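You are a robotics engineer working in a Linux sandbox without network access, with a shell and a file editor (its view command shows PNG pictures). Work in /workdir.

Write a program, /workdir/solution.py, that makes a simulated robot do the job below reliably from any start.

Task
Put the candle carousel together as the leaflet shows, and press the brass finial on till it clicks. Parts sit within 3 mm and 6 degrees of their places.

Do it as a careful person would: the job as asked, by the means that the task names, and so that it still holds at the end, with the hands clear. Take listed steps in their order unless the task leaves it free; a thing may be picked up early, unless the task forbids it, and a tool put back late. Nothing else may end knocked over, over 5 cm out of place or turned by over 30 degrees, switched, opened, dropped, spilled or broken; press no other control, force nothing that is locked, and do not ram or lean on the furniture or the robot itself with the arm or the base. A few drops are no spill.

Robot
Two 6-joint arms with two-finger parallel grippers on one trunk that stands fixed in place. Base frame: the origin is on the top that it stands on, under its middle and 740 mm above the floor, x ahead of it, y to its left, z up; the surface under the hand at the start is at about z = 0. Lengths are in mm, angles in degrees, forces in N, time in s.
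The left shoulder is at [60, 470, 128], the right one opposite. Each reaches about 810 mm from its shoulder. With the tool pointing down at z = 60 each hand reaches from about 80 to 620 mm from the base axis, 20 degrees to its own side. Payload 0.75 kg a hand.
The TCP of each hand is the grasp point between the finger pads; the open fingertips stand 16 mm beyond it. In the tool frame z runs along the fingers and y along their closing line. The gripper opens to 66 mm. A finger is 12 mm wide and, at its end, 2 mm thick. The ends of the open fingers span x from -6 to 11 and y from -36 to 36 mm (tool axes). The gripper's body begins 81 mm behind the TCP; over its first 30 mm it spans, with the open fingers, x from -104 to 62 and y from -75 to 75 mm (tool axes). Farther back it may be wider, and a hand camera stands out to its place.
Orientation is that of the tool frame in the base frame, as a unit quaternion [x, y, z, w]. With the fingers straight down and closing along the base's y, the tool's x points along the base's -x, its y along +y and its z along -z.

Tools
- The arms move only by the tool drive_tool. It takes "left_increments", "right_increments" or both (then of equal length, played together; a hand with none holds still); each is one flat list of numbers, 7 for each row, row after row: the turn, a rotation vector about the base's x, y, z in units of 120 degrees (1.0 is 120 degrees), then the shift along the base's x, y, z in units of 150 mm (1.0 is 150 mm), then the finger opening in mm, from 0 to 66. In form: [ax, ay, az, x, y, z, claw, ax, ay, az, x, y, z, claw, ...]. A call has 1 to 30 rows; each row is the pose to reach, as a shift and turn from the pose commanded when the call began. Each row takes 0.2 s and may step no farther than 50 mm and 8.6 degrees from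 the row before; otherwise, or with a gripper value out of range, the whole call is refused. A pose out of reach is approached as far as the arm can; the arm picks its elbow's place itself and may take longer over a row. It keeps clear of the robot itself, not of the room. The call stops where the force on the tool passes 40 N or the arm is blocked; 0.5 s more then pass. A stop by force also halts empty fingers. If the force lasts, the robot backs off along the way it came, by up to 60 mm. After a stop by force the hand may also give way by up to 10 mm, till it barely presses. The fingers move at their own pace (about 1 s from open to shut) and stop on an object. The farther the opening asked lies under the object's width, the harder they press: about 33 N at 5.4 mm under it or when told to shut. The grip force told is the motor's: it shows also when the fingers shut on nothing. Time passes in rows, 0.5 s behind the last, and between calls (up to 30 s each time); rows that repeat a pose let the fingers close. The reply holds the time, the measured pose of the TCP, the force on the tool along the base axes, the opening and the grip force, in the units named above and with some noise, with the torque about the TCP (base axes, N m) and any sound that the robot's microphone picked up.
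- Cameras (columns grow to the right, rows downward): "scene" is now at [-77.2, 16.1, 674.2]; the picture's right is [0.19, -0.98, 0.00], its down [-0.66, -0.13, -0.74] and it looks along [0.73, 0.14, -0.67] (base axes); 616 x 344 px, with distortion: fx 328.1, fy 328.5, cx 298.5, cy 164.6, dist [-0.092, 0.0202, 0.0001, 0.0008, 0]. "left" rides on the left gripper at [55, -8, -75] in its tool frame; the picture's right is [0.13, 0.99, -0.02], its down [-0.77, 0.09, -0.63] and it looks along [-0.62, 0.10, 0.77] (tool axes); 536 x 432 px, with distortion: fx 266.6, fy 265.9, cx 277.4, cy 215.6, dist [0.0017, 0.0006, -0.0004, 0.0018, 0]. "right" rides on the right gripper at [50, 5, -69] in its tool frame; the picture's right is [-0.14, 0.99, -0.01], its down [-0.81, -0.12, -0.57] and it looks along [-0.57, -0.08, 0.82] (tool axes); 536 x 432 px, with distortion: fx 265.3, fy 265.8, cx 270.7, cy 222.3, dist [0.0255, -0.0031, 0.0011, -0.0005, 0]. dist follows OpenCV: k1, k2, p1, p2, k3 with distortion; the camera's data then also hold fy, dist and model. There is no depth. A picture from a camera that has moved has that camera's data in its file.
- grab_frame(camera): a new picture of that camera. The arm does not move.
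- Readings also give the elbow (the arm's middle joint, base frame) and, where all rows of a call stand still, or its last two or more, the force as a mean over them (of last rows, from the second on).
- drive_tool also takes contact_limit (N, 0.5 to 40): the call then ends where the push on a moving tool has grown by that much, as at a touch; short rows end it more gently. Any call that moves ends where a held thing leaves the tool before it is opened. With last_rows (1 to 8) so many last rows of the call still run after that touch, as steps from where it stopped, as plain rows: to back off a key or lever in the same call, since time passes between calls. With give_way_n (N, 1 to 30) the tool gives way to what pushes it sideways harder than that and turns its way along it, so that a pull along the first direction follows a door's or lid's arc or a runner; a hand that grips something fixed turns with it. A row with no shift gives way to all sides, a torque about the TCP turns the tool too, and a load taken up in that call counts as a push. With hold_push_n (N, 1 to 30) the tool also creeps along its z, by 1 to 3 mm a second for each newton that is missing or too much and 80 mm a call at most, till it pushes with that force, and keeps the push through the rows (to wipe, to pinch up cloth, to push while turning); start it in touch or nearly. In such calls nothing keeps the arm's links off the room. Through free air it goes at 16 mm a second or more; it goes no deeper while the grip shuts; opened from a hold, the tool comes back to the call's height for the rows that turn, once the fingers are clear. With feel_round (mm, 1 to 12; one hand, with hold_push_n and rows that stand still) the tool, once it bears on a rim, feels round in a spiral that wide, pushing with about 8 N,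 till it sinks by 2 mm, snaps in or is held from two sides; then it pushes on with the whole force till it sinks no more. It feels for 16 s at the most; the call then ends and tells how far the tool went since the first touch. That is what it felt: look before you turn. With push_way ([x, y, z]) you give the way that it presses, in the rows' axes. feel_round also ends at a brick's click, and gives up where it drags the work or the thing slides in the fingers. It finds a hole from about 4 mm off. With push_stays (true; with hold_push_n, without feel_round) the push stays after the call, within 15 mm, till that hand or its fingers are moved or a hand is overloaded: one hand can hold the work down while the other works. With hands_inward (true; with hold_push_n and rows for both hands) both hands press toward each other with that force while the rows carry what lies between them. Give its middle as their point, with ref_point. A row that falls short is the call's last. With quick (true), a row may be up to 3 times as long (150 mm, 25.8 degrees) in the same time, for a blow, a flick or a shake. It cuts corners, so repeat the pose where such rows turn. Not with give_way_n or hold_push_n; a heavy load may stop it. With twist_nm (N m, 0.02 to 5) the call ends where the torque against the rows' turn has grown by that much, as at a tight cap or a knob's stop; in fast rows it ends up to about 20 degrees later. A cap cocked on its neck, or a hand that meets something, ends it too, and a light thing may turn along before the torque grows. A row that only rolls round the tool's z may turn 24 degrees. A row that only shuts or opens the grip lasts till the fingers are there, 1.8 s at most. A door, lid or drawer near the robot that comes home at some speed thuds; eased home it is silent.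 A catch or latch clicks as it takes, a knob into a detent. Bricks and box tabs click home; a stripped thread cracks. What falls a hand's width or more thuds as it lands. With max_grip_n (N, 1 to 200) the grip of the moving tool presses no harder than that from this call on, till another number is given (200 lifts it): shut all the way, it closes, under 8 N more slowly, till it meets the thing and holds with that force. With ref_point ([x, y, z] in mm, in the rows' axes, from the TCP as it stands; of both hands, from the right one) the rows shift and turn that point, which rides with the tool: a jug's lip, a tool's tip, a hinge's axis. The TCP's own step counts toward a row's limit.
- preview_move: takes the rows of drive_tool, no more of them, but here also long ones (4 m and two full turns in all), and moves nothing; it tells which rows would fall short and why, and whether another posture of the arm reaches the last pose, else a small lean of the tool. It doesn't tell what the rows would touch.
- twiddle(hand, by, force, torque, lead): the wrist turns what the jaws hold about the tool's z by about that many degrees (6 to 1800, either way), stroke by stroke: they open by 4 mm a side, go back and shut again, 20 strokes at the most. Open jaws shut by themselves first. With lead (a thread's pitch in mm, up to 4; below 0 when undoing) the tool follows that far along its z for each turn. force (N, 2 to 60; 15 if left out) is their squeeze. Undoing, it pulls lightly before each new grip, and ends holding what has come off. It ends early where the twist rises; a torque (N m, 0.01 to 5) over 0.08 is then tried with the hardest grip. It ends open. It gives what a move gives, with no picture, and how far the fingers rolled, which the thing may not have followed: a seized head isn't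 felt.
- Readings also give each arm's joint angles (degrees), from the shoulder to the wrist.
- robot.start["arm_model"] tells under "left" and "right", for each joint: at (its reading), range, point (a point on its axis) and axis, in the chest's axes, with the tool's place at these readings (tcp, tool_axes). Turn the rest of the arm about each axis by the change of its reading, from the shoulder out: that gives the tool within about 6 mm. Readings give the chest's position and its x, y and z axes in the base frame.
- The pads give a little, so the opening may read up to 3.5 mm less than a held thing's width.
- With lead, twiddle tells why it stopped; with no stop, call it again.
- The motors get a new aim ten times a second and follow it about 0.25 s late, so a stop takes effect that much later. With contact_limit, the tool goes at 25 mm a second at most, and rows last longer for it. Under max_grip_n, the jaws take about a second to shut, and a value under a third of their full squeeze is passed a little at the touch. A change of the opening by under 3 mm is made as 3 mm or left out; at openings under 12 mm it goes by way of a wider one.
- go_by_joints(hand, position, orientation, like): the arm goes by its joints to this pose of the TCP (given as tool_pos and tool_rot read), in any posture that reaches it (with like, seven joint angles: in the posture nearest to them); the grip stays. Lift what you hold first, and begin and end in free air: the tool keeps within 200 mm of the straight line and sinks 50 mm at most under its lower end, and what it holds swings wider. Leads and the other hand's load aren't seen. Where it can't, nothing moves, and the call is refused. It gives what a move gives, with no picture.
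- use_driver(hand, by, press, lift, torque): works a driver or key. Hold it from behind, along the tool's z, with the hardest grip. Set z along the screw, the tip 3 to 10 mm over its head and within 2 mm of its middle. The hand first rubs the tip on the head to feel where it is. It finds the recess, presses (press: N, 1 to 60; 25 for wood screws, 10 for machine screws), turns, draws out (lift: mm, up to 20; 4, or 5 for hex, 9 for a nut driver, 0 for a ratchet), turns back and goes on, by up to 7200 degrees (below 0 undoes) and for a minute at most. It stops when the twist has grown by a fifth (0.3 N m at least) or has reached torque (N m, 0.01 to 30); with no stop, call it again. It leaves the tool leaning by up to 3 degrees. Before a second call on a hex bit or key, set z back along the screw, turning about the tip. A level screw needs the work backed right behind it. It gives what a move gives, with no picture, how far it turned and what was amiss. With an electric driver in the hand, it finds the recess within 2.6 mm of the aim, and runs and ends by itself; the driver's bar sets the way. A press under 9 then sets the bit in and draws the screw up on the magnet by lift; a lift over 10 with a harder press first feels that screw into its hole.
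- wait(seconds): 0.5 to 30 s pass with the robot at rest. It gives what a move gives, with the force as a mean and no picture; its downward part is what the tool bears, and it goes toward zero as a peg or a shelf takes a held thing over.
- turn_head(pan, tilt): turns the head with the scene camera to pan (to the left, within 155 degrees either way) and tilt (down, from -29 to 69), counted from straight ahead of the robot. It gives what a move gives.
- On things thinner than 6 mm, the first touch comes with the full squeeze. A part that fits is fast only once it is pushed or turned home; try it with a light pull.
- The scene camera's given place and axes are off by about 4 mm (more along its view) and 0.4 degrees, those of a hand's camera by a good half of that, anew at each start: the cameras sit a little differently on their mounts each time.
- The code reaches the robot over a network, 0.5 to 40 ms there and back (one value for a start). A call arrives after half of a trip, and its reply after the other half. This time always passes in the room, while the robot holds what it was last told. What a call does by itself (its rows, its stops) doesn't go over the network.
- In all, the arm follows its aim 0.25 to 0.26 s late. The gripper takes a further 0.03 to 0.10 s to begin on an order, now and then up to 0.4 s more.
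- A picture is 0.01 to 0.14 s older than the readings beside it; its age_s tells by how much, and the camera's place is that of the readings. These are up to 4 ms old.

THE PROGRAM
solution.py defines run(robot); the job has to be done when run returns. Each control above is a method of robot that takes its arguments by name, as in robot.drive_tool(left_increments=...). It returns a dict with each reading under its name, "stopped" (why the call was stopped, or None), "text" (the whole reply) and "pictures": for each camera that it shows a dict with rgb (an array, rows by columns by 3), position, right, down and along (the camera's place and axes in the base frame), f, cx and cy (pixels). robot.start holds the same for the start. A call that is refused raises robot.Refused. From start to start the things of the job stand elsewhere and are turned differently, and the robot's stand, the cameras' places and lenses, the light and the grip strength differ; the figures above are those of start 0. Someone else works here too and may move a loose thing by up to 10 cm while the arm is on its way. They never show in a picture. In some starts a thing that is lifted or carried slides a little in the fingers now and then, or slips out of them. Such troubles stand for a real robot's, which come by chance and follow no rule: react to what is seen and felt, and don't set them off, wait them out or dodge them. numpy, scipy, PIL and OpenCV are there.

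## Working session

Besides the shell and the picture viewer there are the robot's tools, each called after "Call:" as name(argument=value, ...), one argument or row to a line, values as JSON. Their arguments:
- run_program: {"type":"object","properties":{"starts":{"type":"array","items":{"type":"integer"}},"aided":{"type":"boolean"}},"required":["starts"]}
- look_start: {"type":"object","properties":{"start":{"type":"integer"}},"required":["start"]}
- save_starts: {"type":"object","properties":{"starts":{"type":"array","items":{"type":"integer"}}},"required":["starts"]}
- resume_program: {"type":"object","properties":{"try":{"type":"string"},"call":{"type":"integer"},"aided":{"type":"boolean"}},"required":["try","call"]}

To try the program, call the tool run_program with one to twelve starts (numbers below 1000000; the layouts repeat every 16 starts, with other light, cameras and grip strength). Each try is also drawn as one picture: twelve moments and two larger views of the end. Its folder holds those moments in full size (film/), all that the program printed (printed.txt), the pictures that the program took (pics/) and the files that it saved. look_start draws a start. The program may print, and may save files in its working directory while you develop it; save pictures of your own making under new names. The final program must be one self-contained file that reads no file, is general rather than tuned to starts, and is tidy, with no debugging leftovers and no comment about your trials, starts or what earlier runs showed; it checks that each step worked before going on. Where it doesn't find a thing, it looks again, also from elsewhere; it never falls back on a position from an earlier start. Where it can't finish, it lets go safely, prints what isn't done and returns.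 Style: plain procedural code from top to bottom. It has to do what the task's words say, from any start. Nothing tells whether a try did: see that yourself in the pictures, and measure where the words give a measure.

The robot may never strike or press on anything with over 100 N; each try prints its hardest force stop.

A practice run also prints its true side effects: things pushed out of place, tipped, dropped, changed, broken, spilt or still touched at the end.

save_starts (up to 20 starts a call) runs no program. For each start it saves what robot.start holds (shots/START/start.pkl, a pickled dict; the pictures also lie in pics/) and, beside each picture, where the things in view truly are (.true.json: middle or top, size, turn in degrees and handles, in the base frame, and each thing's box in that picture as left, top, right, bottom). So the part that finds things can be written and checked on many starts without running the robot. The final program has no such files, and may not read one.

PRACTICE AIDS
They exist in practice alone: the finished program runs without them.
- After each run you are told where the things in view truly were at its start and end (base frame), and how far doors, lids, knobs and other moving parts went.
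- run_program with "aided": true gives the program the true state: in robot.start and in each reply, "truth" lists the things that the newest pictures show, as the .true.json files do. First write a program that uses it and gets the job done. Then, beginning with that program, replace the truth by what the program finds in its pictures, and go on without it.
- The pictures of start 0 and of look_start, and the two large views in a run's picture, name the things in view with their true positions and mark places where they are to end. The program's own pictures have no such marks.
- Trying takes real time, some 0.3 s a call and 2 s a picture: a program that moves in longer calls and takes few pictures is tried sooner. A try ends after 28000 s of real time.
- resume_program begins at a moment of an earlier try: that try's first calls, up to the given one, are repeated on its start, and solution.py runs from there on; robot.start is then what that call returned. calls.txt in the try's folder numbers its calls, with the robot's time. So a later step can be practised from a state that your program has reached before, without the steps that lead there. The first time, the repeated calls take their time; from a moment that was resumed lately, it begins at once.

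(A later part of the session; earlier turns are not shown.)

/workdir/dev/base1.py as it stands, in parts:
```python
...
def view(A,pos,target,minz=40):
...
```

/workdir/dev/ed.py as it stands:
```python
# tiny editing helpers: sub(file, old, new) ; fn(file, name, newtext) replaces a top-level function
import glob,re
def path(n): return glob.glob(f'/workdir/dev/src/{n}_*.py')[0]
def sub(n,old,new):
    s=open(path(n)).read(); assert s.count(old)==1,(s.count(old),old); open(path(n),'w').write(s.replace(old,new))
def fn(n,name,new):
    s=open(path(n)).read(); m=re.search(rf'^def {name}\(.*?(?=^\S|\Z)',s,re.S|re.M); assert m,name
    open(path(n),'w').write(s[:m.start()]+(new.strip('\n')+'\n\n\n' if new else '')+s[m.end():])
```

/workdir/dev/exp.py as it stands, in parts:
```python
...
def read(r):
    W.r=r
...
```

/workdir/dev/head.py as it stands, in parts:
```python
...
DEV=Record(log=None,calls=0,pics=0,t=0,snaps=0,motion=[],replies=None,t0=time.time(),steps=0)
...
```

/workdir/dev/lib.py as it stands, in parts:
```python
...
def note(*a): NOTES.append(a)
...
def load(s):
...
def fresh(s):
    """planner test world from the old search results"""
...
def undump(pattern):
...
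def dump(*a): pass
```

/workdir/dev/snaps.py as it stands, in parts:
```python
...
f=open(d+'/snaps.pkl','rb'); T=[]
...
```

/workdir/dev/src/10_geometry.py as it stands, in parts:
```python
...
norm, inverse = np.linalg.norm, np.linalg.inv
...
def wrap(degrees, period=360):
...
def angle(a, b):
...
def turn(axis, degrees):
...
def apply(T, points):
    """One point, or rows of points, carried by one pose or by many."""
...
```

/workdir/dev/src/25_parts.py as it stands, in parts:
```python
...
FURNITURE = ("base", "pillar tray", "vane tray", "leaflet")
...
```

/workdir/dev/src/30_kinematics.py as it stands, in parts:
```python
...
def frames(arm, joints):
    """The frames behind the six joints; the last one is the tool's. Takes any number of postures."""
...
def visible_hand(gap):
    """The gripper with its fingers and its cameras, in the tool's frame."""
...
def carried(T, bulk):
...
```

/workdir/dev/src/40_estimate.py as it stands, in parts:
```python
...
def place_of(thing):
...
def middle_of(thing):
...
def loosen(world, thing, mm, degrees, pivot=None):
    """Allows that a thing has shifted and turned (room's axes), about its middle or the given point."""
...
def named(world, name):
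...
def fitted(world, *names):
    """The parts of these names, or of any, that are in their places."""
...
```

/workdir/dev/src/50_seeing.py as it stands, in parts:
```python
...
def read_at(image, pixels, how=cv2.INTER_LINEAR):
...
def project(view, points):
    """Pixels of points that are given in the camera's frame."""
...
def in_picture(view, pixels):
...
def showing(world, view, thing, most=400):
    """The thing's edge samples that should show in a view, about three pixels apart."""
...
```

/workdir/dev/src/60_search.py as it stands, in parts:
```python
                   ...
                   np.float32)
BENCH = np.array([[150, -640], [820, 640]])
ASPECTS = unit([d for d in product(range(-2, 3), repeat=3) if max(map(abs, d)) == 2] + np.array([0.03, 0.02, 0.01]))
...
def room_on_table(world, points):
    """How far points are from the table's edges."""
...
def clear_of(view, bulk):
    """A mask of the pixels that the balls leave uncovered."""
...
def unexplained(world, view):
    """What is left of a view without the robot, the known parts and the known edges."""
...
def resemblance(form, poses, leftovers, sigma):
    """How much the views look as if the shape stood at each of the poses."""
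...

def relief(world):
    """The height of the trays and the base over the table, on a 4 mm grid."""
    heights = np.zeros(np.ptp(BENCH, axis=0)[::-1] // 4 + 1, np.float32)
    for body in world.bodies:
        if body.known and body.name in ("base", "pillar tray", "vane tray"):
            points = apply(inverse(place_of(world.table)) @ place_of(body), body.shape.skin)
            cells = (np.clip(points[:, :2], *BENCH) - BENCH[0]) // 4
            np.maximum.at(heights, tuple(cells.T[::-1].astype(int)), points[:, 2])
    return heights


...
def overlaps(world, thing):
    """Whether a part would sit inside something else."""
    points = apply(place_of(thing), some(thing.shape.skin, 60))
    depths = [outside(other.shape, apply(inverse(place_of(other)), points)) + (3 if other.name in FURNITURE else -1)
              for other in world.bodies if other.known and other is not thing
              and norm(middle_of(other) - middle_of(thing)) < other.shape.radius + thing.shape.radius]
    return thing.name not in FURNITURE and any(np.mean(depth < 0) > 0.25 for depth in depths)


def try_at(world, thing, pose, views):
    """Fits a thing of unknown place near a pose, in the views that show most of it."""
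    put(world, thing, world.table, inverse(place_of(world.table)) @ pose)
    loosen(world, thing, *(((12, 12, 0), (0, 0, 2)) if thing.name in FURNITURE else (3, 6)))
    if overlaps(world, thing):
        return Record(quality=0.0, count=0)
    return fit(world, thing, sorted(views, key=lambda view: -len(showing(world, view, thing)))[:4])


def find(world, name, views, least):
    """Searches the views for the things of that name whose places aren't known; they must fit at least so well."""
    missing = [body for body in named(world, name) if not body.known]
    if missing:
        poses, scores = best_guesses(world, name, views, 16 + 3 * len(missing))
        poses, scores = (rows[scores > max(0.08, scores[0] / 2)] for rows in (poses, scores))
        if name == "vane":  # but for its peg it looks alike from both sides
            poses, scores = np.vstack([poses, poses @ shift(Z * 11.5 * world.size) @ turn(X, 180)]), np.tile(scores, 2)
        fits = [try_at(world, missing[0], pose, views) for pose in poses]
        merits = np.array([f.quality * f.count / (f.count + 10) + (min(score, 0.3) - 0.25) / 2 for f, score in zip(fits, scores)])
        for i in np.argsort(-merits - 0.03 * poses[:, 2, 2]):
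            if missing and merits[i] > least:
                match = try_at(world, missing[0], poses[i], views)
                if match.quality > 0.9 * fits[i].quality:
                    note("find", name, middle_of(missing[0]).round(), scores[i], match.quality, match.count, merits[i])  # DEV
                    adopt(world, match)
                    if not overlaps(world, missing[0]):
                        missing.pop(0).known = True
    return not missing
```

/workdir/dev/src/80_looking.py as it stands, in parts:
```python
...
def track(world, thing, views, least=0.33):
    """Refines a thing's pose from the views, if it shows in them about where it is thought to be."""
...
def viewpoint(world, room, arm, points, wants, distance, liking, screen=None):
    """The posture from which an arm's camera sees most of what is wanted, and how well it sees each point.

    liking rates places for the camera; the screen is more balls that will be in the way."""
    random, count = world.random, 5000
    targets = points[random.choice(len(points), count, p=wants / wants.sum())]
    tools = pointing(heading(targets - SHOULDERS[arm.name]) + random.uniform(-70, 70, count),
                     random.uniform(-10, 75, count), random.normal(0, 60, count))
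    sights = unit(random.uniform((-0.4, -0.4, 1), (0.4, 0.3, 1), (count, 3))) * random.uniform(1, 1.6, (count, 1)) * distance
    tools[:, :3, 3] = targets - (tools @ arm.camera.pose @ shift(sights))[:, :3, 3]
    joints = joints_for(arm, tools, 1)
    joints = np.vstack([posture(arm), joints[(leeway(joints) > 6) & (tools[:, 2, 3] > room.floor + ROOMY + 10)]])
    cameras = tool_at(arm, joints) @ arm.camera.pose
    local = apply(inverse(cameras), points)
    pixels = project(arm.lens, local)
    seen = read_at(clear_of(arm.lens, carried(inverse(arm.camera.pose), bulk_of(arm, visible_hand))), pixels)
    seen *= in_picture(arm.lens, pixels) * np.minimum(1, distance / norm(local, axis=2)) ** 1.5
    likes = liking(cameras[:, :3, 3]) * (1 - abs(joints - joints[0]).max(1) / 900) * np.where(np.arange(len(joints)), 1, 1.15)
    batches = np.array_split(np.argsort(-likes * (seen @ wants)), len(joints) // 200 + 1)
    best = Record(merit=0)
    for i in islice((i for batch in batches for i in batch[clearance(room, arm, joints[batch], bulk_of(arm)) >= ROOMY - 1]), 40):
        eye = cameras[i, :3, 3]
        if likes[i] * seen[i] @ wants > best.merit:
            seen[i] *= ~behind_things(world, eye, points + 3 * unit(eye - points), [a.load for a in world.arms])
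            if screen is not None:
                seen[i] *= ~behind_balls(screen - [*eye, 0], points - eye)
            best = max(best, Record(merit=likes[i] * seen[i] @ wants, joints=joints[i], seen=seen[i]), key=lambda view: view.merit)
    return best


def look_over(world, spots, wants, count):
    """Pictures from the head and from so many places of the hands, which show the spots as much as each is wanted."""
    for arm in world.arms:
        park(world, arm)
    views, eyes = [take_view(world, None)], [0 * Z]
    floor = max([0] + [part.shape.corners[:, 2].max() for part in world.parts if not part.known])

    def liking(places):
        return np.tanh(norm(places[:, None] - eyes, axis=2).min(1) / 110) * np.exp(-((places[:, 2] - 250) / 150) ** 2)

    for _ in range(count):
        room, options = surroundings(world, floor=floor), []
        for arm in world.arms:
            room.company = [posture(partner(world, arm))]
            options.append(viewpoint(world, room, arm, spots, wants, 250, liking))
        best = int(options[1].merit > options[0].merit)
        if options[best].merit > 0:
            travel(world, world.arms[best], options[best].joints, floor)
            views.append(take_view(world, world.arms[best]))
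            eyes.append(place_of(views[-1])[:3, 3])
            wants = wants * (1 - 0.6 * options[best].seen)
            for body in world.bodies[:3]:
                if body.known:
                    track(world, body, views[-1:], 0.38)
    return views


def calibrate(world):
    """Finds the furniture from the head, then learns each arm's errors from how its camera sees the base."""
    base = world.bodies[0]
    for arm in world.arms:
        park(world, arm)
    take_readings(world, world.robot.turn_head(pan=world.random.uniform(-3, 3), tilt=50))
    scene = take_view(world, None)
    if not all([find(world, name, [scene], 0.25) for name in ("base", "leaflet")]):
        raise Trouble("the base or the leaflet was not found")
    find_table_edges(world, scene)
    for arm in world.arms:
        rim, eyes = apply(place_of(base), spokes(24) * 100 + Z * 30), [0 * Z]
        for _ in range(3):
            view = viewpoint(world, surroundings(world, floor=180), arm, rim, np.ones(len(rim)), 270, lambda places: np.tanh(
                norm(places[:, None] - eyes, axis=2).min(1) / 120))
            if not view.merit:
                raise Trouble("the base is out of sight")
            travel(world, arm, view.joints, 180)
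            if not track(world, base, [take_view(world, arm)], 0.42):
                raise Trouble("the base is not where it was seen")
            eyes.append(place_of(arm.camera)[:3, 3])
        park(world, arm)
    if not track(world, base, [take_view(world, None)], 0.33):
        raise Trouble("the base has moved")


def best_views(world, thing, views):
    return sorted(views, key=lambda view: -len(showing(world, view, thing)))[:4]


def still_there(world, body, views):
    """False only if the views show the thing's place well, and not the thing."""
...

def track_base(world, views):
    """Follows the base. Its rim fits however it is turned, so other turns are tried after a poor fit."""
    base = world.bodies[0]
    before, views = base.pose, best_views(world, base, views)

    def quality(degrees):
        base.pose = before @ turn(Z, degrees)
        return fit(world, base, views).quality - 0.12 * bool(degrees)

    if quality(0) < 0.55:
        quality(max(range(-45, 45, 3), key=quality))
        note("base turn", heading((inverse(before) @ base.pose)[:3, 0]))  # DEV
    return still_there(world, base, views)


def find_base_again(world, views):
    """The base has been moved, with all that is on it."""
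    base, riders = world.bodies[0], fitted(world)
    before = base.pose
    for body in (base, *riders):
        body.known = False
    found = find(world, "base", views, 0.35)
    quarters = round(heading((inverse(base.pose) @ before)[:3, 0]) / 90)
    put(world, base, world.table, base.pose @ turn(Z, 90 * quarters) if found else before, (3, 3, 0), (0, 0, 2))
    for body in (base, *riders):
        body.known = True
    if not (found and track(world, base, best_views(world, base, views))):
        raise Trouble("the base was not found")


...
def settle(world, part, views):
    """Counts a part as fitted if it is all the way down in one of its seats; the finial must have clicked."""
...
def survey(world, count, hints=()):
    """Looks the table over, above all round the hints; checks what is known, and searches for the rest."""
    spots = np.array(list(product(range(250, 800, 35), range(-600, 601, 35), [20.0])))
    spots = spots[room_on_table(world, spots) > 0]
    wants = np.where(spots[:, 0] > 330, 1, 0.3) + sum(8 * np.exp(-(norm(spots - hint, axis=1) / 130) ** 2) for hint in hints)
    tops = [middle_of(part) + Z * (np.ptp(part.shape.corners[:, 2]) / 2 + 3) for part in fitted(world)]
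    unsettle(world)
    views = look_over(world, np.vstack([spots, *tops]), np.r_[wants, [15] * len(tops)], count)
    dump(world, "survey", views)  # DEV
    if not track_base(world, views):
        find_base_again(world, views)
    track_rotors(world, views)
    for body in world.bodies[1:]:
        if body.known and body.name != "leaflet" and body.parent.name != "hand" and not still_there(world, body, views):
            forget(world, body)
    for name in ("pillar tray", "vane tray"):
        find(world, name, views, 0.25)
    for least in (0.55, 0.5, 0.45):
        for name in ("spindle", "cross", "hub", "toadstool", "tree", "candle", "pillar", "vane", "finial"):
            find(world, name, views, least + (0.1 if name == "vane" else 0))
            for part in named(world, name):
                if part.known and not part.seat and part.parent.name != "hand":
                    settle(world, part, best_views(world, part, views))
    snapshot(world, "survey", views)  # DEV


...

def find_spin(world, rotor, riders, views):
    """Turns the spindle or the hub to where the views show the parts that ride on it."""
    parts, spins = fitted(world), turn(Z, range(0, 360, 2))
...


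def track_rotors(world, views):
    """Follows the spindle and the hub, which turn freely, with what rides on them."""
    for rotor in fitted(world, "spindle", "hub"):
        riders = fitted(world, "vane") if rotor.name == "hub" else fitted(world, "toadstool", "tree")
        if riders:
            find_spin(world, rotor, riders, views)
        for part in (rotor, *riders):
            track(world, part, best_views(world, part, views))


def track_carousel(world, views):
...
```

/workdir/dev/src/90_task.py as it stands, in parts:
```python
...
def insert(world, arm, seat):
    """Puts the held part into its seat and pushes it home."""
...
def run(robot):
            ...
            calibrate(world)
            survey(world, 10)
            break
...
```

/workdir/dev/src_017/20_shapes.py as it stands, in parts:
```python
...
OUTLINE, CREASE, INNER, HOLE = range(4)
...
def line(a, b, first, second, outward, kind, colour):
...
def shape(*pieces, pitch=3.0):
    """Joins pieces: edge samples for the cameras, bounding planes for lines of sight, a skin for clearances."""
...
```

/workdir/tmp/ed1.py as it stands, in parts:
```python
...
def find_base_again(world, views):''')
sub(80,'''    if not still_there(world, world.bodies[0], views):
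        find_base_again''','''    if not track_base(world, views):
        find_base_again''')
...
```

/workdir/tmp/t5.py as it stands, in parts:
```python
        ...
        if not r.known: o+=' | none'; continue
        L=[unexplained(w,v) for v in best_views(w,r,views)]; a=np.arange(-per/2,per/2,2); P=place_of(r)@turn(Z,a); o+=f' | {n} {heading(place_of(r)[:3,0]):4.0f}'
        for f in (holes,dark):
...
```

```bash
cd /workdir && cat > tmp/ed2.py <<'EOF'
import sys; sys.path.insert(0,'dev')
from ed import *
fn(80,'track_base','')
sub(80,'''    if not track_base(world, views):
        find_base_again''','''    if not still_there(world, world.bodies[0], views):
        find_base_again''')
sub(80,'''    if not track_base(world, views):
        raise''','''    if not still_there(world, world.bodies[0], views):
        raise''')
sub(60,'''def relief(world):''','''def hollowness(form, poses, leftovers):
    """How much darker the views are inside the shape's upper holes than round them, for each of the poses."""
    rims, total = (form.kind == HOLE) & (form.first[:, 2] > 0), 0
    for left in leftovers:
        inner, outer = (project(left.view, apply(left.back @ poses, form.point[rims] + form.outward[rims] * mm)) for mm in (-2, 2))
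        inside, around = (read_at(left.view.light, pixels)[..., 0] + 0.004 for pixels in (inner, outer))
        total += (np.tanh(3 * (around - inside) / (around + inside)) * read_at(left.open, inner)).mean(1)
    return total / len(leftovers)


def relief(world):''')
fn(80,'find_spin','''
def find_spin(world, rotor, views):
    """Turns the base, the spindle or the hub to where the views show its holes and the parts that stand in them."""
    parts, spins = fitted(world), wrap(np.arange(0, 360, 2))
    riders = [part for part in parts if part.parent is rotor and part.seat.pose[:2, 3].any()]
    for part in parts:
        part.known = False
    leftovers = [unexplained(world, view) for view in views]
    for part in parts:
        part.known = True
    poses = place_of(rotor) @ turn(Z, spins)
    scores = sum((resemblance(part.shape, poses @ part.pose, leftovers, 3) for part in riders),
                 0.4 * np.maximum(0, hollowness(rotor.shape, poses, leftovers)) - abs(spins) / 1e4)
    note("spin", rotor.name, spins[scores.argmax()], scores.max(), scores[0])  # DEV
    if scores.max() > 1.3 * scores[0] + 0.05 + 0.01 * len(riders):
        rotor.pose = rotor.pose @ turn(Z, spins[scores.argmax()])
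        loosen(world, rotor, 0.3, (0, 0, 3))
        track(world, rotor, views)
''')
fn(80,'track_rotors','''
def track_rotors(world, views):
    """Follows the turn of the base, and of the spindle and the hub with what rides on them."""
    find_spin(world, world.bodies[0], best_views(world, world.bodies[0], views))
    for rotor in fitted(world, "spindle", "hub"):
        track(world, rotor, best_views(world, rotor, views))
        find_spin(world, rotor, best_views(world, rotor, views))
        for part in fitted(world, "vane") if rotor.name == "hub" else fitted(world, "toadstool", "tree"):
            track(world, part, best_views(world, part, views))
''')
sub(80,'''                    settle(world, part, best_views(world, part, views))
''','''                    if name in ("spindle", "hub"):
                        find_spin(world, part, best_views(world, part, views))
                    settle(world, part, best_views(world, part, views))
''')
fn(80,'best_views','')
sub(60,'''def try_at(world''','''def best_views(world, thing, views):
    return sorted(views, key=lambda view: -len(showing(world, view, thing)))[:4]


def try_at(world''')
sub(60,"sorted(views, key=lambda view: -len(showing(world, view, thing)))[:4])","best_views(world, thing, views))")
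EOF
python3 tmp/ed2.py
cat > tmp/t7.py <<'EOF'
# search benchmark: all candidates with truth labels
import sys; sys.path.insert(0,'dev')
import lib
from lib import *
from multiprocessing import Pool
def job(f):
    s=int(re.search(r'start(\d+)',f)[1]); ref=fresh(s%16); w,views=undump(f[5:-4]); rows=[]; t0=time.time()
    old=lib.best_guesses; cur={}
    def bg(world,name,views,count):
        p,sc=old(world,name,views,count); cur['p'],cur['s']=p,sc; return p,sc
    ot=lib.try_at
    def ta(world,thing,pose,views):
        m=ot(world,thing,pose,views)
        if m.count:
            mid=apply(pose,thing.shape.middle); i=norm(apply(cur['p'],thing.shape.middle)-mid,axis=1).argmin()
            d,a=min((norm((middle_of(b)-mid)[:2]),angle(place_of(b)[:3,2],pose[:3,2])) for b in named(ref,thing.name))
            rows.append((s,thing.name,cur['s'][i],m.quality,m.count,d,a,mid,pose[2,2]))
        return m
    lib.best_guesses,lib.try_at=bg,ta; lo=lib.look_over; lib.look_over=lambda *a:views
    try: survey(w,10)
    finally: lib.best_guesses,lib.try_at,lib.look_over=old,ot,lo
    o=f'{s}({s%16}) {time.time()-t0:.0f}s missing {[b.name for b in w.bodies if not b.known]}'; used=[]
    for b in w.bodies:
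        if b.known and b.name!='leaflet':
            r=min((r for r in named(ref,b.name) if not any(r is u for u in used)),key=lambda r:norm(middle_of(r)-middle_of(b))); d=norm((middle_of(r)-middle_of(b))[:2]); a=angle(place_of(r)[:3,2],place_of(b)[:3,2])
            if d<15: used.append(r)
            if d>15 or 25<a<(155 if b.name in('pillar','cross') else 181): o+=f' | {b.name} {middle_of(b).round()} d{d:.0f} a{a:.0f}'
    return o,rows
if __name__=='__main__':
    fs=[sorted(g)[0] for p in sys.argv[1:] for d in sorted(glob.glob('runs/'+p)) if (g:=glob.glob(d+'/world_*survey.pkl'))]; R=[]
    for o,rows in Pool(2).imap(job,fs): print(o,flush=True); R+=rows
    pickle.dump(R,open('tmp/cands.pkl','wb'))
EOF
timeout 575 python3 tmp/t7.py '02[12]_start*'
```

```text
100(4) 58s missing ['pillar']
102(6) 59s missing ['pillar', 'pillar', 'candle'] | vane [467. 143.  24.] d45 a1 | finial [337. 429.   3.] d225 a115
103(7) 59s missing ['tree', 'finial']
104(8) 49s missing ['pillar']
106(10) 58s missing ['candle'] | spindle [ 550. -416.   25.] d54 a0
107(11) 45s missing []
108(12) 58s missing ['pillar', 'pillar', 'pillar', 'candle'] | finial [601. 500.   2.] d550 a77
109(13) 52s missing []
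110(14) 65s missing ['tree', 'toadstool', 'pillar', 'pillar', 'hub', 'vane', 'vane', 'vane', 'finial']
96(0) 53s missing ['pillar', 'finial']
98(2) 46s missing []
99(3) 67s missing ['pillar', 'vane', 'finial']
112(0) 56s missing []
113(1) 50s missing ['spindle', 'pillar', 'pillar'] | candle [ 417. -163.   36.] d26 a0
114(2) 59s missing ['pillar']
115(3) 60s missing ['pillar', 'pillar', 'pillar'] | vane [666.  54.  -2.] d253 a31 | finial [657. 251.   6.] d295 a42
116(4) 61s missing []
117(5) 57s missing ['pillar'] | spindle [ 527. -443.   27.] d24 a1 | candle [ 392. -269.   37.] d23 a0 | cross [ 536. -312.   19.] d22 a179 | hub [577. 360.   4.] d4 a179 | vane [419.  72.  27.] d65 a1
118(6) 53s missing [] | vane [467. 141.  25.] d45 a1 | finial [338. 427.   4.] d225 a114
```

```bash
cd /workdir && cat dev/plot.py | head -30; cat > tmp/t8.py <<'EOF'
import pickle,numpy as np,cv2
R=pickle.load(open('tmp/cands.pkl','rb')); ims=[]
for n in ('spindle','cross','hub','toadstool','tree','candle','pillar','vane','finial','pillar tray','vane tray'):
    im=np.full((300,300,3),255,np.uint8)
    for v in range(1,10): cv2.line(im,(0,300-v*30),(300,300-v*30),(225,)*3 if v!=5 else (150,)*3); cv2.line(im,(v*50,0),(v*50,300),(225,)*3)
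    for s,name,sc,q,c,d,a,mid,up in R:
        if name==n:
            good=d<12 and (a<25 or a>155 and n in('pillar','cross','hub'))
            cv2.circle(im,(int(sc*500),int(300-300*q*c/(c+10))),2,(0,160,0) if good else (0,160,255) if d<12 else (0,0,255),-1)
    cv2.putText(im,n,(5,15),0,.5,(0,0,0)); im[:,-1]=0; im[-1]=0; ims.append(im)
ims.append(ims[0]*0)
cv2.imwrite('tmp/a.png',np.vstack([np.hstack(ims[i:i+4]) for i in (0,4,8)]))
EOF
python3 tmp/t8.py
```

```text
import cv2,numpy as np
def plot(series,w=400,h=220,title='',yr=None):
    im=np.full((h,w,3),255,np.uint8); cols=[(0,0,0),(0,0,255),(255,0,0),(0,150,0),(200,0,200),(0,150,200)]
    xs=np.concatenate([s[0] for s in series]); ys=np.concatenate([s[1] for s in series]); x0,x1=xs.min(),xs.max()+1e-9; y0,y1=yr or (ys.min(),ys.max()+1e-9)
    f=lambda x,y:(int(35+(x-x0)/(x1-x0)*(w-45)),int(h-15-(y-y0)/(y1-y0)*(h-30)))
    for y in np.linspace(y0,y1,5): cv2.line(im,f(x0,y),f(x1,y),(220,220,220)); cv2.putText(im,'%.1f'%y,(0,f(x0,y)[1]),0,.35,(0,0,0))
    for x in np.linspace(x0,x1,5)[:-1]: cv2.putText(im,'%.1f'%x,(f(x,y0)[0],h-2),0,.35,(0,0,0))
    for k,s in enumerate(series):
        P=[f(x,y) for x,y in zip(s[0],s[1])]
        for p in P: cv2.circle(im,p,2,cols[k%6],-1)
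        if len(s)<3: cv2.polylines(im,[np.array(P)],False,cols[k%6])
    cv2.putText(im,title,(60,11),0,.4,(0,0,0)); return imTraceback (most recent call last):
  File "/workdir/tmp/t8.py", line 2, in <module>
    R=pickle.load(open('tmp/cands.pkl','rb')); ims=[]
                  ~~~~^^^^^^^^^^^^^^^^^^^^^^
FileNotFoundError: [Errno 2] No such file or directory: 'tmp/cands.pkl'
```

View /workdir/tmp/a.png

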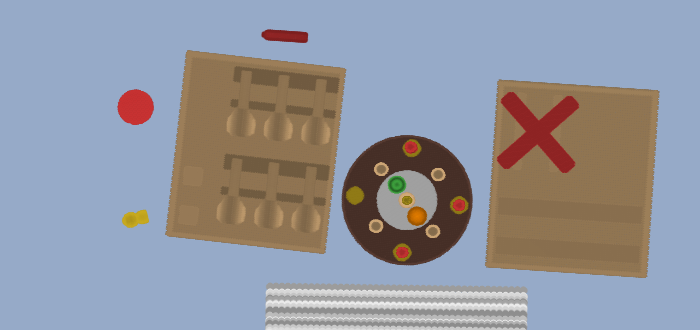

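```bash
cd /workdir && python3 tmp/t7.py '02[12]_start*' > tmp/t7.txt; python3 tmp/t8.py
```

```text
Still running in the background as job /tmp/bash_jobs.1000/1f340bb9d447 (pid 13302).
```

View /workdir/tmp/a.png

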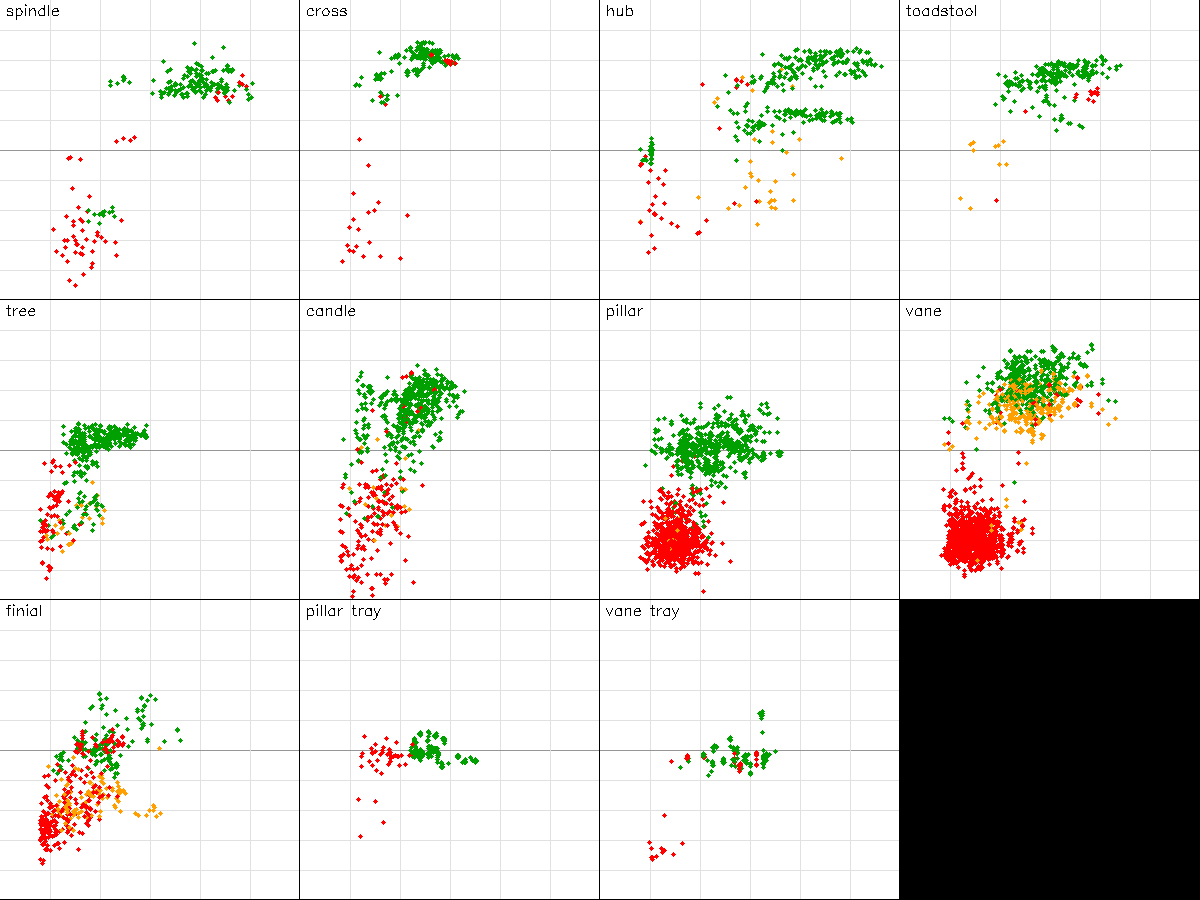

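```bash
cd /workdir && cat > tmp/t9.py <<'EOF'
import sys; sys.path.insert(0,'dev')
from lib import *
print([(s,*min((round(float(room_on_table(w,middle_of(b)))),b.name) for b in w.parts)) for s in range(16) for w in [fresh(s)]])
EOF
python3 tmp/t9.py; grep -v "swing\|glide" runs/021_start110/log.txt | head -50 | cut -c1-120; python3 dev/snaps.py 021_start110 0 60 survey
```

```text
[(0, 59, 'hub'), (1, 11, 'vane'), (2, 63, 'hub'), (3, -23, 'finial'), (4, 23, 'vane'), (5, 110, 'hub'), (6, 42, 'finial'), (7, 111, 'vane'), (8, 36, 'vane'), (9, 64, 'toadstool'), (10, 59, 'vane'), (11, 81, 'vane'), (12, 47, 'vane'), (13, 55, 'tree'), (14, 52, 'vane'), (15, 98, 'vane')]
#6 LIM [0, 20, 60, 0, 30, 0] [ 0.1 19.8 60.1 -0.5 30.1  0.2]
#7 LIM [0, 50, 27, 0, 30, 0] [-0.1 50.3 26.7  0.7 30.2 -0.7]
#8 LIM [0, 55, 20, 0, 30, 0] [-0.1 54.2 21.6  0.2 29.1 -0.2]
#9 LIM [0, 60, 15, 0, 30, 0] [ 0.  59.1 16.4 -0.5 29.7  0.3]
#10 LIM [0, 64, 15, 0, 30, 0] [-0.  63.9 15.4  0.  29.7 -0. ]
#11 LIM [0, 67, 13, 0, 30, 0] [ 0.  65.2 16.4 -0.4 28.3  0.2]
#12   text ['stops so far: 1, the hardest at 40 N', 'stopped (left hand): the force on the tool passed its limit at 40 N
#12 LIM a move stopped short: stopped (left hand): the force on the tool passed its limit at 40 N (the readings are from
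#12 LIM [0, 20, 60, 0, 30, 0] [ 0.1 57.6 35.7 -0.4 29.8  0.1]
#13   text ['stops so far: 1, the hardest at 40 N']
#14   text ['stops so far: 1, the hardest at 40 N']
#15 find base [426.   8.  11.] 0.29 0.58 266 0.58
#15 find leaflet [215. -10.  85.] 0.32 0.89 393 0.90
#16   text ['stops so far: 1, the hardest at 40 N']
#17 track fingers True 0.92 102 [0. 0. 0. 0. 0. 0.]
#17 track base True 0.78 333 [-4.09  0.58 -2.4  -0.    0.    0.31]
#18   text ['stops so far: 1, the hardest at 40 N']
#19   text ['stops so far: 1, the hardest at 40 N']
#20   text ['stops so far: 1, the hardest at 40 N']
#21 track base True 0.83 293 [-2.27  0.93  1.4   0.    0.    0.43]
#22   text ['stops so far: 1, the hardest at 40 N']
#23 track base True 0.79 321 [ 1.36 -0.9  -1.95 -0.    0.    0.15]
#24   text ['stops so far: 1, the hardest at 40 N']
#25   text ['stops so far: 1, the hardest at 40 N']
#26 track fingers True 0.93 104 [ 0.  0.  0. -0. -0. -0.]
#26 track base True 0.73 331 [-1.17  1.36 -0.97 -0.    0.    0.01]
#27   text ['stops so far: 1, the hardest at 40 N']
#28 track base True 0.81 329 [ 0.3  -0.31 -0.42 -0.   -0.    0.03]
#29   text ['stops so far: 1, the hardest at 40 N']
#30 track base True 0.77 341 [ 0.    0.11  0.23 -0.   -0.    0.05]
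#31   text ['stops so far: 1, the hardest at 40 N']
#32 track base True 0.56 261 [-0.08  0.05  0.05 -0.   -0.    0.  ]
#34   text ['stops so far: 1, the hardest at 40 N']
#35 track base True 0.89 242 [ 0.61  0.72 -0.41 -0.   -0.    0.12]
#36   text ['stops so far: 1, the hardest at 40 N']
#37   text ['stops so far: 1, the hardest at 40 N']
#38 track base True 0.82 282 [-0.34  0.02 -0.43  0.    0.   -0.02]
#39   text ['stops so far: 1, the hardest at 40 N']
#40 track base True 0.39 292 [-0.05  0.05 -0.17  0.    0.    0.  ]
#41   text ['stops so far: 1, the hardest at 40 N']
#42 track base True 0.71 343 [-0.15  0.3   0.3   0.   -0.   -0.01]
#43   text ['stops so far: 1, the hardest at 40 N']
#44 track base True 0.81 312 [-0.1  -0.15  0.06 -0.   -0.    0.03]
#45   text ['stops so far: 1, the hardest at 40 N']
#46 track base True 0.48 331 [-0.01 -0.12 -0.09 -0.    0.   -0.02]
#47   text ['stops so far: 1, the hardest at 40 N']
#48 track base False 0.27 28 [ 0. -0.  0. -0.  0. -0.]
#49   text ['stops so far: 1, the hardest at 40 N']
#50 track base False 0.39 346 [ 0. -0.  0. -0.  0. -0.]
#51   text ['stops so far: 1, the hardest at 40 N']
```

View /workdir/tmp/a.png

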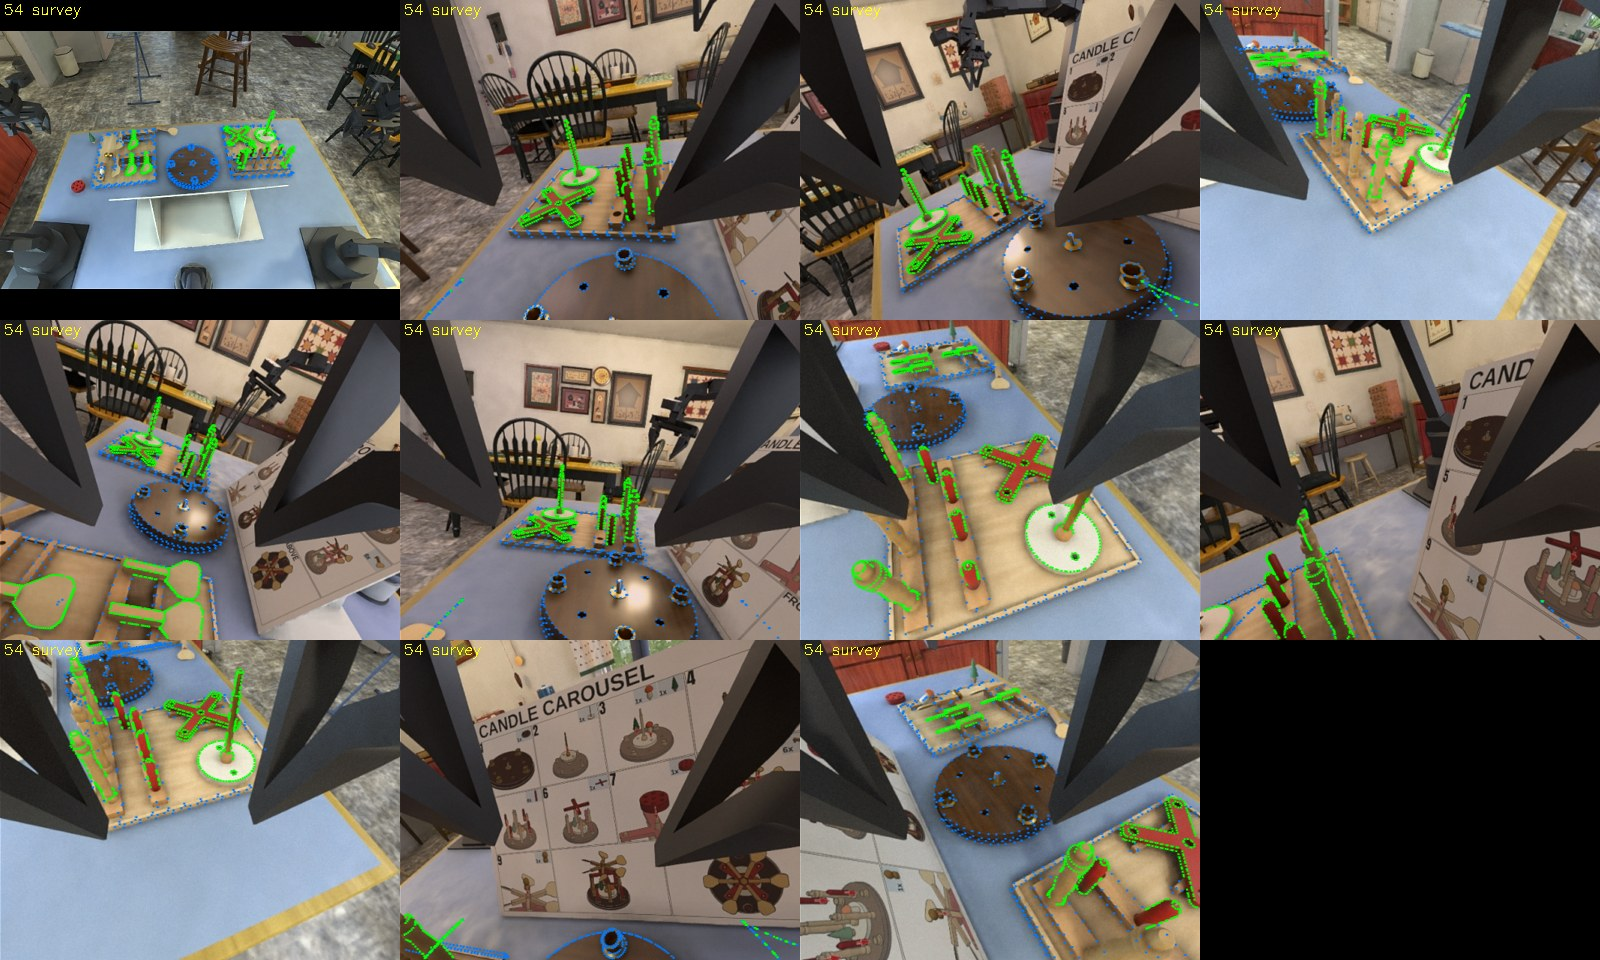

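```bash
cd /workdir && cat > tmp/t10.py <<'EOF'
import sys; sys.path.insert(0,'dev')
import lib
from lib import *
src=open('dev/src/80_looking.py').read()
def trial(s,pw,n=10,dist=250,hz=250,dec=.6):
    exec(src.replace('** 1.5','** %g'%pw).replace('wants, 250, liking',f'wants, {dist}, liking').replace('places[:, 2] - 250',f'places[:, 2] - {hz}').replace('1 - 0.6 * options',f'1 - {dec} * options'),lib.__dict__)
    w=fresh(s); mids=np.array([middle_of(p) for p in w.parts])
    for b in w.bodies[1:3]+w.parts: b.known=False
    cams=[]
    def travel(world,arm,j,floor=0): arm.reading=j; arm.pose=frames(arm,j)[-1]
    def tv(world,arm):
        if arm: cams.append((arm,place_of(arm.camera)))
        return Record(parent=None,pose=cams[-1][1] if arm else np.eye(4))
    lib.travel,lib.take_view,lib.track,lib.park=travel,tv,lambda *a:0,lambda *a:0
    spots = np.array(list(product(range(250, 800, 35), range(-600, 601, 35), [20.0]))); spots = spots[room_on_table(w, spots) > 0]
    lib.look_over(w,spots,np.where(spots[:,0]>330,1,.3),n)
    def dists(P):
        D=[]
        for arm,T in cams:
            L=apply(inverse(T),P); px=project(arm.lens,L); ok=in_picture(arm.lens,px)*read_at(clear_of(arm.lens,carried(inverse(arm.camera.pose),visible_hand(66))),px[None])[0]>.5
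            D.append(np.where(ok,norm(L,axis=1),999))
        return np.sort(D,0)
    D=dists(spots[spots[:,0]>330]); E=dists(mids)
    return np.r_[np.percentile(D[0],[50,90,100]),np.percentile(D[1],[50,90]),E[0].max(),E[1].max(),np.median(E[1]),np.median(E[2])]
for kw in eval(sys.argv[1]): print(kw,np.mean([trial(s,**kw) for s in (14,3,7)],0).round(),flush=True)
EOF
python3 tmp/t10.py "[dict(pw=1.5),dict(pw=3),dict(pw=4)]" & python3 tmp/t10.py "[dict(pw=4,dec=.9),dict(pw=4,dist=300),dict(pw=6,dist=300)]"; wait
```

```text
{'pw': 4, 'dec': 0.9} [277. 343. 999. 332. 912. 313. 828. 306. 388.]
{'pw': 1.5} [300. 397. 732. 384. 520. 441. 608. 339. 423.]
{'pw': 4, 'dist': 300} [287. 347. 762. 340. 683. 350. 733. 306. 381.]
{'pw': 3} [280. 353. 958. 340. 639. 552. 840. 326. 384.]
{'pw': 4} [278. 349. 999. 329. 728. 568. 917. 308. 387.]
{'pw': 6, 'dist': 300} [283. 339. 999. 340. 816. 473. 782. 312. 427.]
```

```bash
cd /workdir && python3 tmp/t10.py "[dict(pw=3,dist=280,n=15,dec=.7),dict(pw=3,dist=280,n=15,dec=.9)]" & python3 tmp/t10.py "[dict(pw=4,dist=300,n=15,dec=.7),dict(pw=4,dist=300,n=15,dec=.8,hz=290)]"; wait
```

```text
{'pw': 4, 'dist': 300, 'n': 15, 'dec': 0.7} [280. 322. 659. 316. 391. 463. 577. 303. 341.]
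{'pw': 3, 'dist': 280, 'n': 15, 'dec': 0.7} [278. 323. 494. 323. 413. 319. 387. 310. 348.]
{'pw': 4, 'dist': 300, 'n': 15, 'dec': 0.8, 'hz': 290} [288. 328. 410. 322. 400. 358. 826. 313. 366.]
{'pw': 3, 'dist': 280, 'n': 15, 'dec': 0.9} [282. 320. 413. 328. 407. 336. 502. 304. 363.]
```

```bash
cd /workdir && cat > tmp/ed3.py <<'EOF'
import sys; sys.path.insert(0,'dev')
from ed import *
sub(80,"norm(local, axis=2)) ** 1.5","norm(local, axis=2)) ** 3")
sub(80,"wants, 250, liking","wants, 280, liking")
sub(80,"1 - 0.6 * options","1 - 0.75 * options")
sub(90,"survey(world, 10)","survey(world, 15)")
sub(60,"BENCH = np.array","""CLARITY = {"pillar": 0.52, "tree": 0.54, "finial": 0.57, "candle": 0.66, **dict.fromkeys(FURNITURE, 0.45)}  # else 0.72
BENCH = np.array""")
sub(60,"(3 if other.name in FURNITURE else -1)","(3 if other.name in FURNITURE else -3)")
sub(60,"they must fit at least so well.","they must fit to that share of what is usual.")
sub(60,"max(0.08, scores[0] / 2)","max(0.11, scores[0] / 2)")
sub(60,"""np.array([f.quality * f.count / (f.count + 10) + (min(score, 0.3) - 0.25) / 2 for f, score in zip(fits, scores)])""",
 """[f.quality * f.count / (f.count + 10) / CLARITY.get(name, 0.72) for f in fits] + np.minimum(scores, 0.3) / 2 - 0.1""")
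sub(60,"-merits - 0.03 * poses[:, 2, 2]","-merits - 0.04 * poses[:, 2, 2]")
sub(80,"find(world, name, [scene], 0.25)","find(world, name, [scene], 0.6)")
sub(80,'find(world, "base", views, 0.35)','find(world, "base", views, 0.8)')
sub(80,"find(world, name, views, 0.25)","find(world, name, views, 0.6)")
sub(80,"(0.55, 0.5, 0.45)","(0.9, 0.85, 0.8)")
sub(80,"""least + (0.1 if name == "vane" else 0))""","least)")
EOF
python3 tmp/ed3.py; sed -n '/^#838 PICK/,/^#950/p' runs/022_start118/log.txt | grep -v "swing\|still\|track \(spin\|tree\|toad\|hub\)\|spin " | cut -c1-150 | grep -v "^#\(89\|90\|91\|92\)"; python3 dev/snaps.py 022_start118 838 945 pick held placed lost
```

```text
#838 PICK vane left [614. 119.   8.] 46.45 [-25.  61.  37. -31.  61.  61.] tilt 59.76 [13.52 -1.24  8.6 ] 37.35 9.41 32.00
#843 track vane True 0.79 214 [ 1.39  1.13 -0.13  0.64 -0.08 -0.2 ]
#844 glide left [  2.  -1. -34.] err [-0.05 -0.5  -2.51] F [3.7, -1.1, 2.4]
#845 track vane True 0.87 125 [-0.3  -0.08 -0.1  -0.05 -0.   -0.06]
#846 glide left [ 0.  1. -5.] err [ 0.28 -0.66 -0.15] F [2.6, -0.5, 1.4]
#846 line_up 0 [-0.31  0.7   0.13]
#847 gap 10.90 11.35
#848 glide left [ 0.  0. 22.] err [-0.23  0.7   1.01] F [-0.7, 0.5, -3.6]
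#849 glide left [ 0.  0. 28.] err [-0.38 -0.32  2.57] F [2.3, -0.3, -3.6]
#849 === step 43 t 1132.80 real 1834 cpu 218 size 99.58 seated 17 unknown []
#850 track vane True 0.79 77 [ -0.16  -0.05   0.49   0.32 -11.27   0.17]
#850 PLACE vane table [253. 413.   9.] 6.78 [  3.  11. 132. -26.  71. 107.] 18.85 32.00
#855 glide left [  5.  -3. -25.] err [ 0.81 -0.52 -0.51] F [-4.8, 0.7, 1.2]
#856 glide left [ -5.   3. -10.] err [ 1.24 -0.14  0.07] F [2.1, -1.2, 3.9]
#858 glide left [26. 24. 43.] err [0.07 0.77 0.82] F [-0.1, 0.1, -3.9]
#859 track vane True 0.82 141 [-0.44 -0.33 -0.72 -1.22 -0.57  0.44]
#859 PLACED vane False
#859 === step 44 t 1149.10 real 1853 cpu 220 size 99.58 seated 17 unknown []
#859 PICK vane left [255. 413.   9.] 7.10 [ -36.   18.  123.   17.   81. -121.] tilt 24.00 [13.94 -0.    6.47] 23.35 6.12 31.66
#864 track vane True 0.83 98 [ 0.42  0.91  0.52  1.02 -0.76 -0.83]
#865 glide left [-15.  25. -28.] err [0.98 0.08 0.01] F [0.8, -1.5, 2.4]
#866 track vane True 0.80 96 [-1.38  0.08 -1.32  0.53  0.82 -0.04]
#867 glide left [-4.  5. -7.] err [ 1.17 -0.45  0.48] F [1.2, -2.0, 2.7]
#869 line_up 2 [-0.13  0.22  0.23]
#870 gap 10.90 11.35
#871 glide left [ 0.  0. 22.] err [ 0.11 -0.23  0.66] F [-1.3, 0.1, -4.1]
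#872 glide left [ 0.  0. 14.] err [ 0.07 -0.46  0.35] F [-1.3, 0.0, -3.7]
#872 === step 45 t 1167.40 real 1868 cpu 221 size 99.58 seated 17 unknown []
#873 track vane True 0.72 83 [ 1.41  0.25  0.93 -0.86 -1.11  0.42]
#873 PLACE vane table [340. 488.   9.] 6.52 [   5.   33.   97.   -3.   96. -140.] 18.84 32.00
#877 glide left [  4.   4. -22.] err [-0.25  0.39 -0.58] F [-6.3, -0.4, 0.5]
#878 glide left [-4. -4. -9.] err [-0.22  1.1   0.36] F [1.4, 1.2, 3.4]
#880 glide left [40.  6. 39.] err [ 0.13  0.17 -1.24] F [-7.1, -1.3, -0.1]
#881 track vane True 0.81 102 [ 0.68 -0.48 -1.67  0.4  -0.65 -0.32]
#881 PLACED vane False
#881 === step 46 t 1180.00 real 1881 cpu 222 size 99.58 seated 17 unknown []
#881 PICK vane left [339. 489.   8.] 7.45 [   3.   34.   95.   -0.   98. -140.] tilt 30.00 [13.94  0.    6.47] 23.35 6.10 32.00
#884 track vane True 0.81 102 [-1.41 -0.14 -0.71 -1.98  1.05  0.22]
#885 glide left [-38.  -3. -32.] err [0.57 0.03 0.98] F [6.9, 0.7, -1.9]
#886 track vane True 0.89 94 [ 0.69  0.1   0.04  0.17 -0.43 -0.03]
#887 glide left [-4. -1. -7.] err [-0.7  -0.42 -0.21] F [1.3, 0.8, 3.0]
#889 line_up 2 [ 0.14 -0.38  0.23]
#930 track vane True 0.78 146 [ 0.4   0.33  1.25  0.13 -1.37  0.34]
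#930 track vane True 0.71 131 [ 0.28 -0.1   0.52  0.76  0.29 -0.57]
#930 track vane True 0.66 193 [ 0.34 -0.44  0.61 -1.27 -1.63 -1.16]
#930 track vane True 0.79 184 [ 0.17 -0.05  0.26  1.57 -0.14  0.31]
#930 track vane True 0.78 182 [ 0.4  -0.13  0.28  1.3  -0.39  0.01]
#930 led [-0.85  0.07  0.32  0.27  0.81 11.54]
#931 glide right [-14. -21.  50.] err [-0.04 -0.68  1.46] F [-0.2, 0.9, -3.2]
#931 === step 49 t 1252.50 real 2017 cpu 240 size 99.50 seated 18 unknown []
#931 PICK vane left [600. 203.  28.] 49.69 [-17.  31.  97. -71.  31.   8.] tilt 117.18 [41.7  -2.49  6.33] 37.34 6.18 32.00
#934 track vane True 0.64 128 [-0.97  1.08 -0.44  2.23 -0.45  0.57]
#935 glide left [  67. -102.  -34.] err [ 0.02  0.71 -0.41] F [-6.0, 2.6, 1.1]
#936 track vane True 0.68 172 [ 0.79 -0.74  0.18  0.77  0.52 -0.36]
#937 glide left [ 2. -5. -2.] err [-0.3   0.03 -0.25] F [-5.0, 1.8, 1.9]
#937 line_up 0 [ 0.3  -0.04  0.26]
#938 gap 11.20 11.34
#939 glide left [ 0.  0. 22.] err [ 0.7  -0.02  0.91] F [-1.3, 0.6, -3.8]
#940 glide left [ 0.  0. 14.] err [0.25 0.5  1.13] F [-0.7, -0.3, -4.0]
#940 === step 50 t 1275.80 real 2044 cpu 248 size 99.50 seated 18 unknown []
#941 track vane False 0.23 72 [ 0.  0.  0. -0.  0.  0.]
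#941 TROUBLE there is no place for the vane
#941 === step 51 t 1275.80 real 2046 cpu 249 size 99.50 seated 18 unknown []
#947 track base True 0.67 244 [-0.07 -0.07 -0.01 -0.   -0.   -0.02]
#947 track pillar tray True 0.69 159 [-0.05  0.27  0.   -0.   -0.   -0.04]
#947 track vane tray True 0.50 67 [-0.13  0.05 -0.01  0.   -0.    0.01]
#949 track base False 0.27 254 [ 0. -0.  0.  0.  0.  0.]
#949 track pillar tray False 0.29 56 [ 0. -0.  0.  0. -0.  0.]
#949 track vane tray False 0.00 0 [ 0. -0.  0.  0. -0.  0.]
18
```

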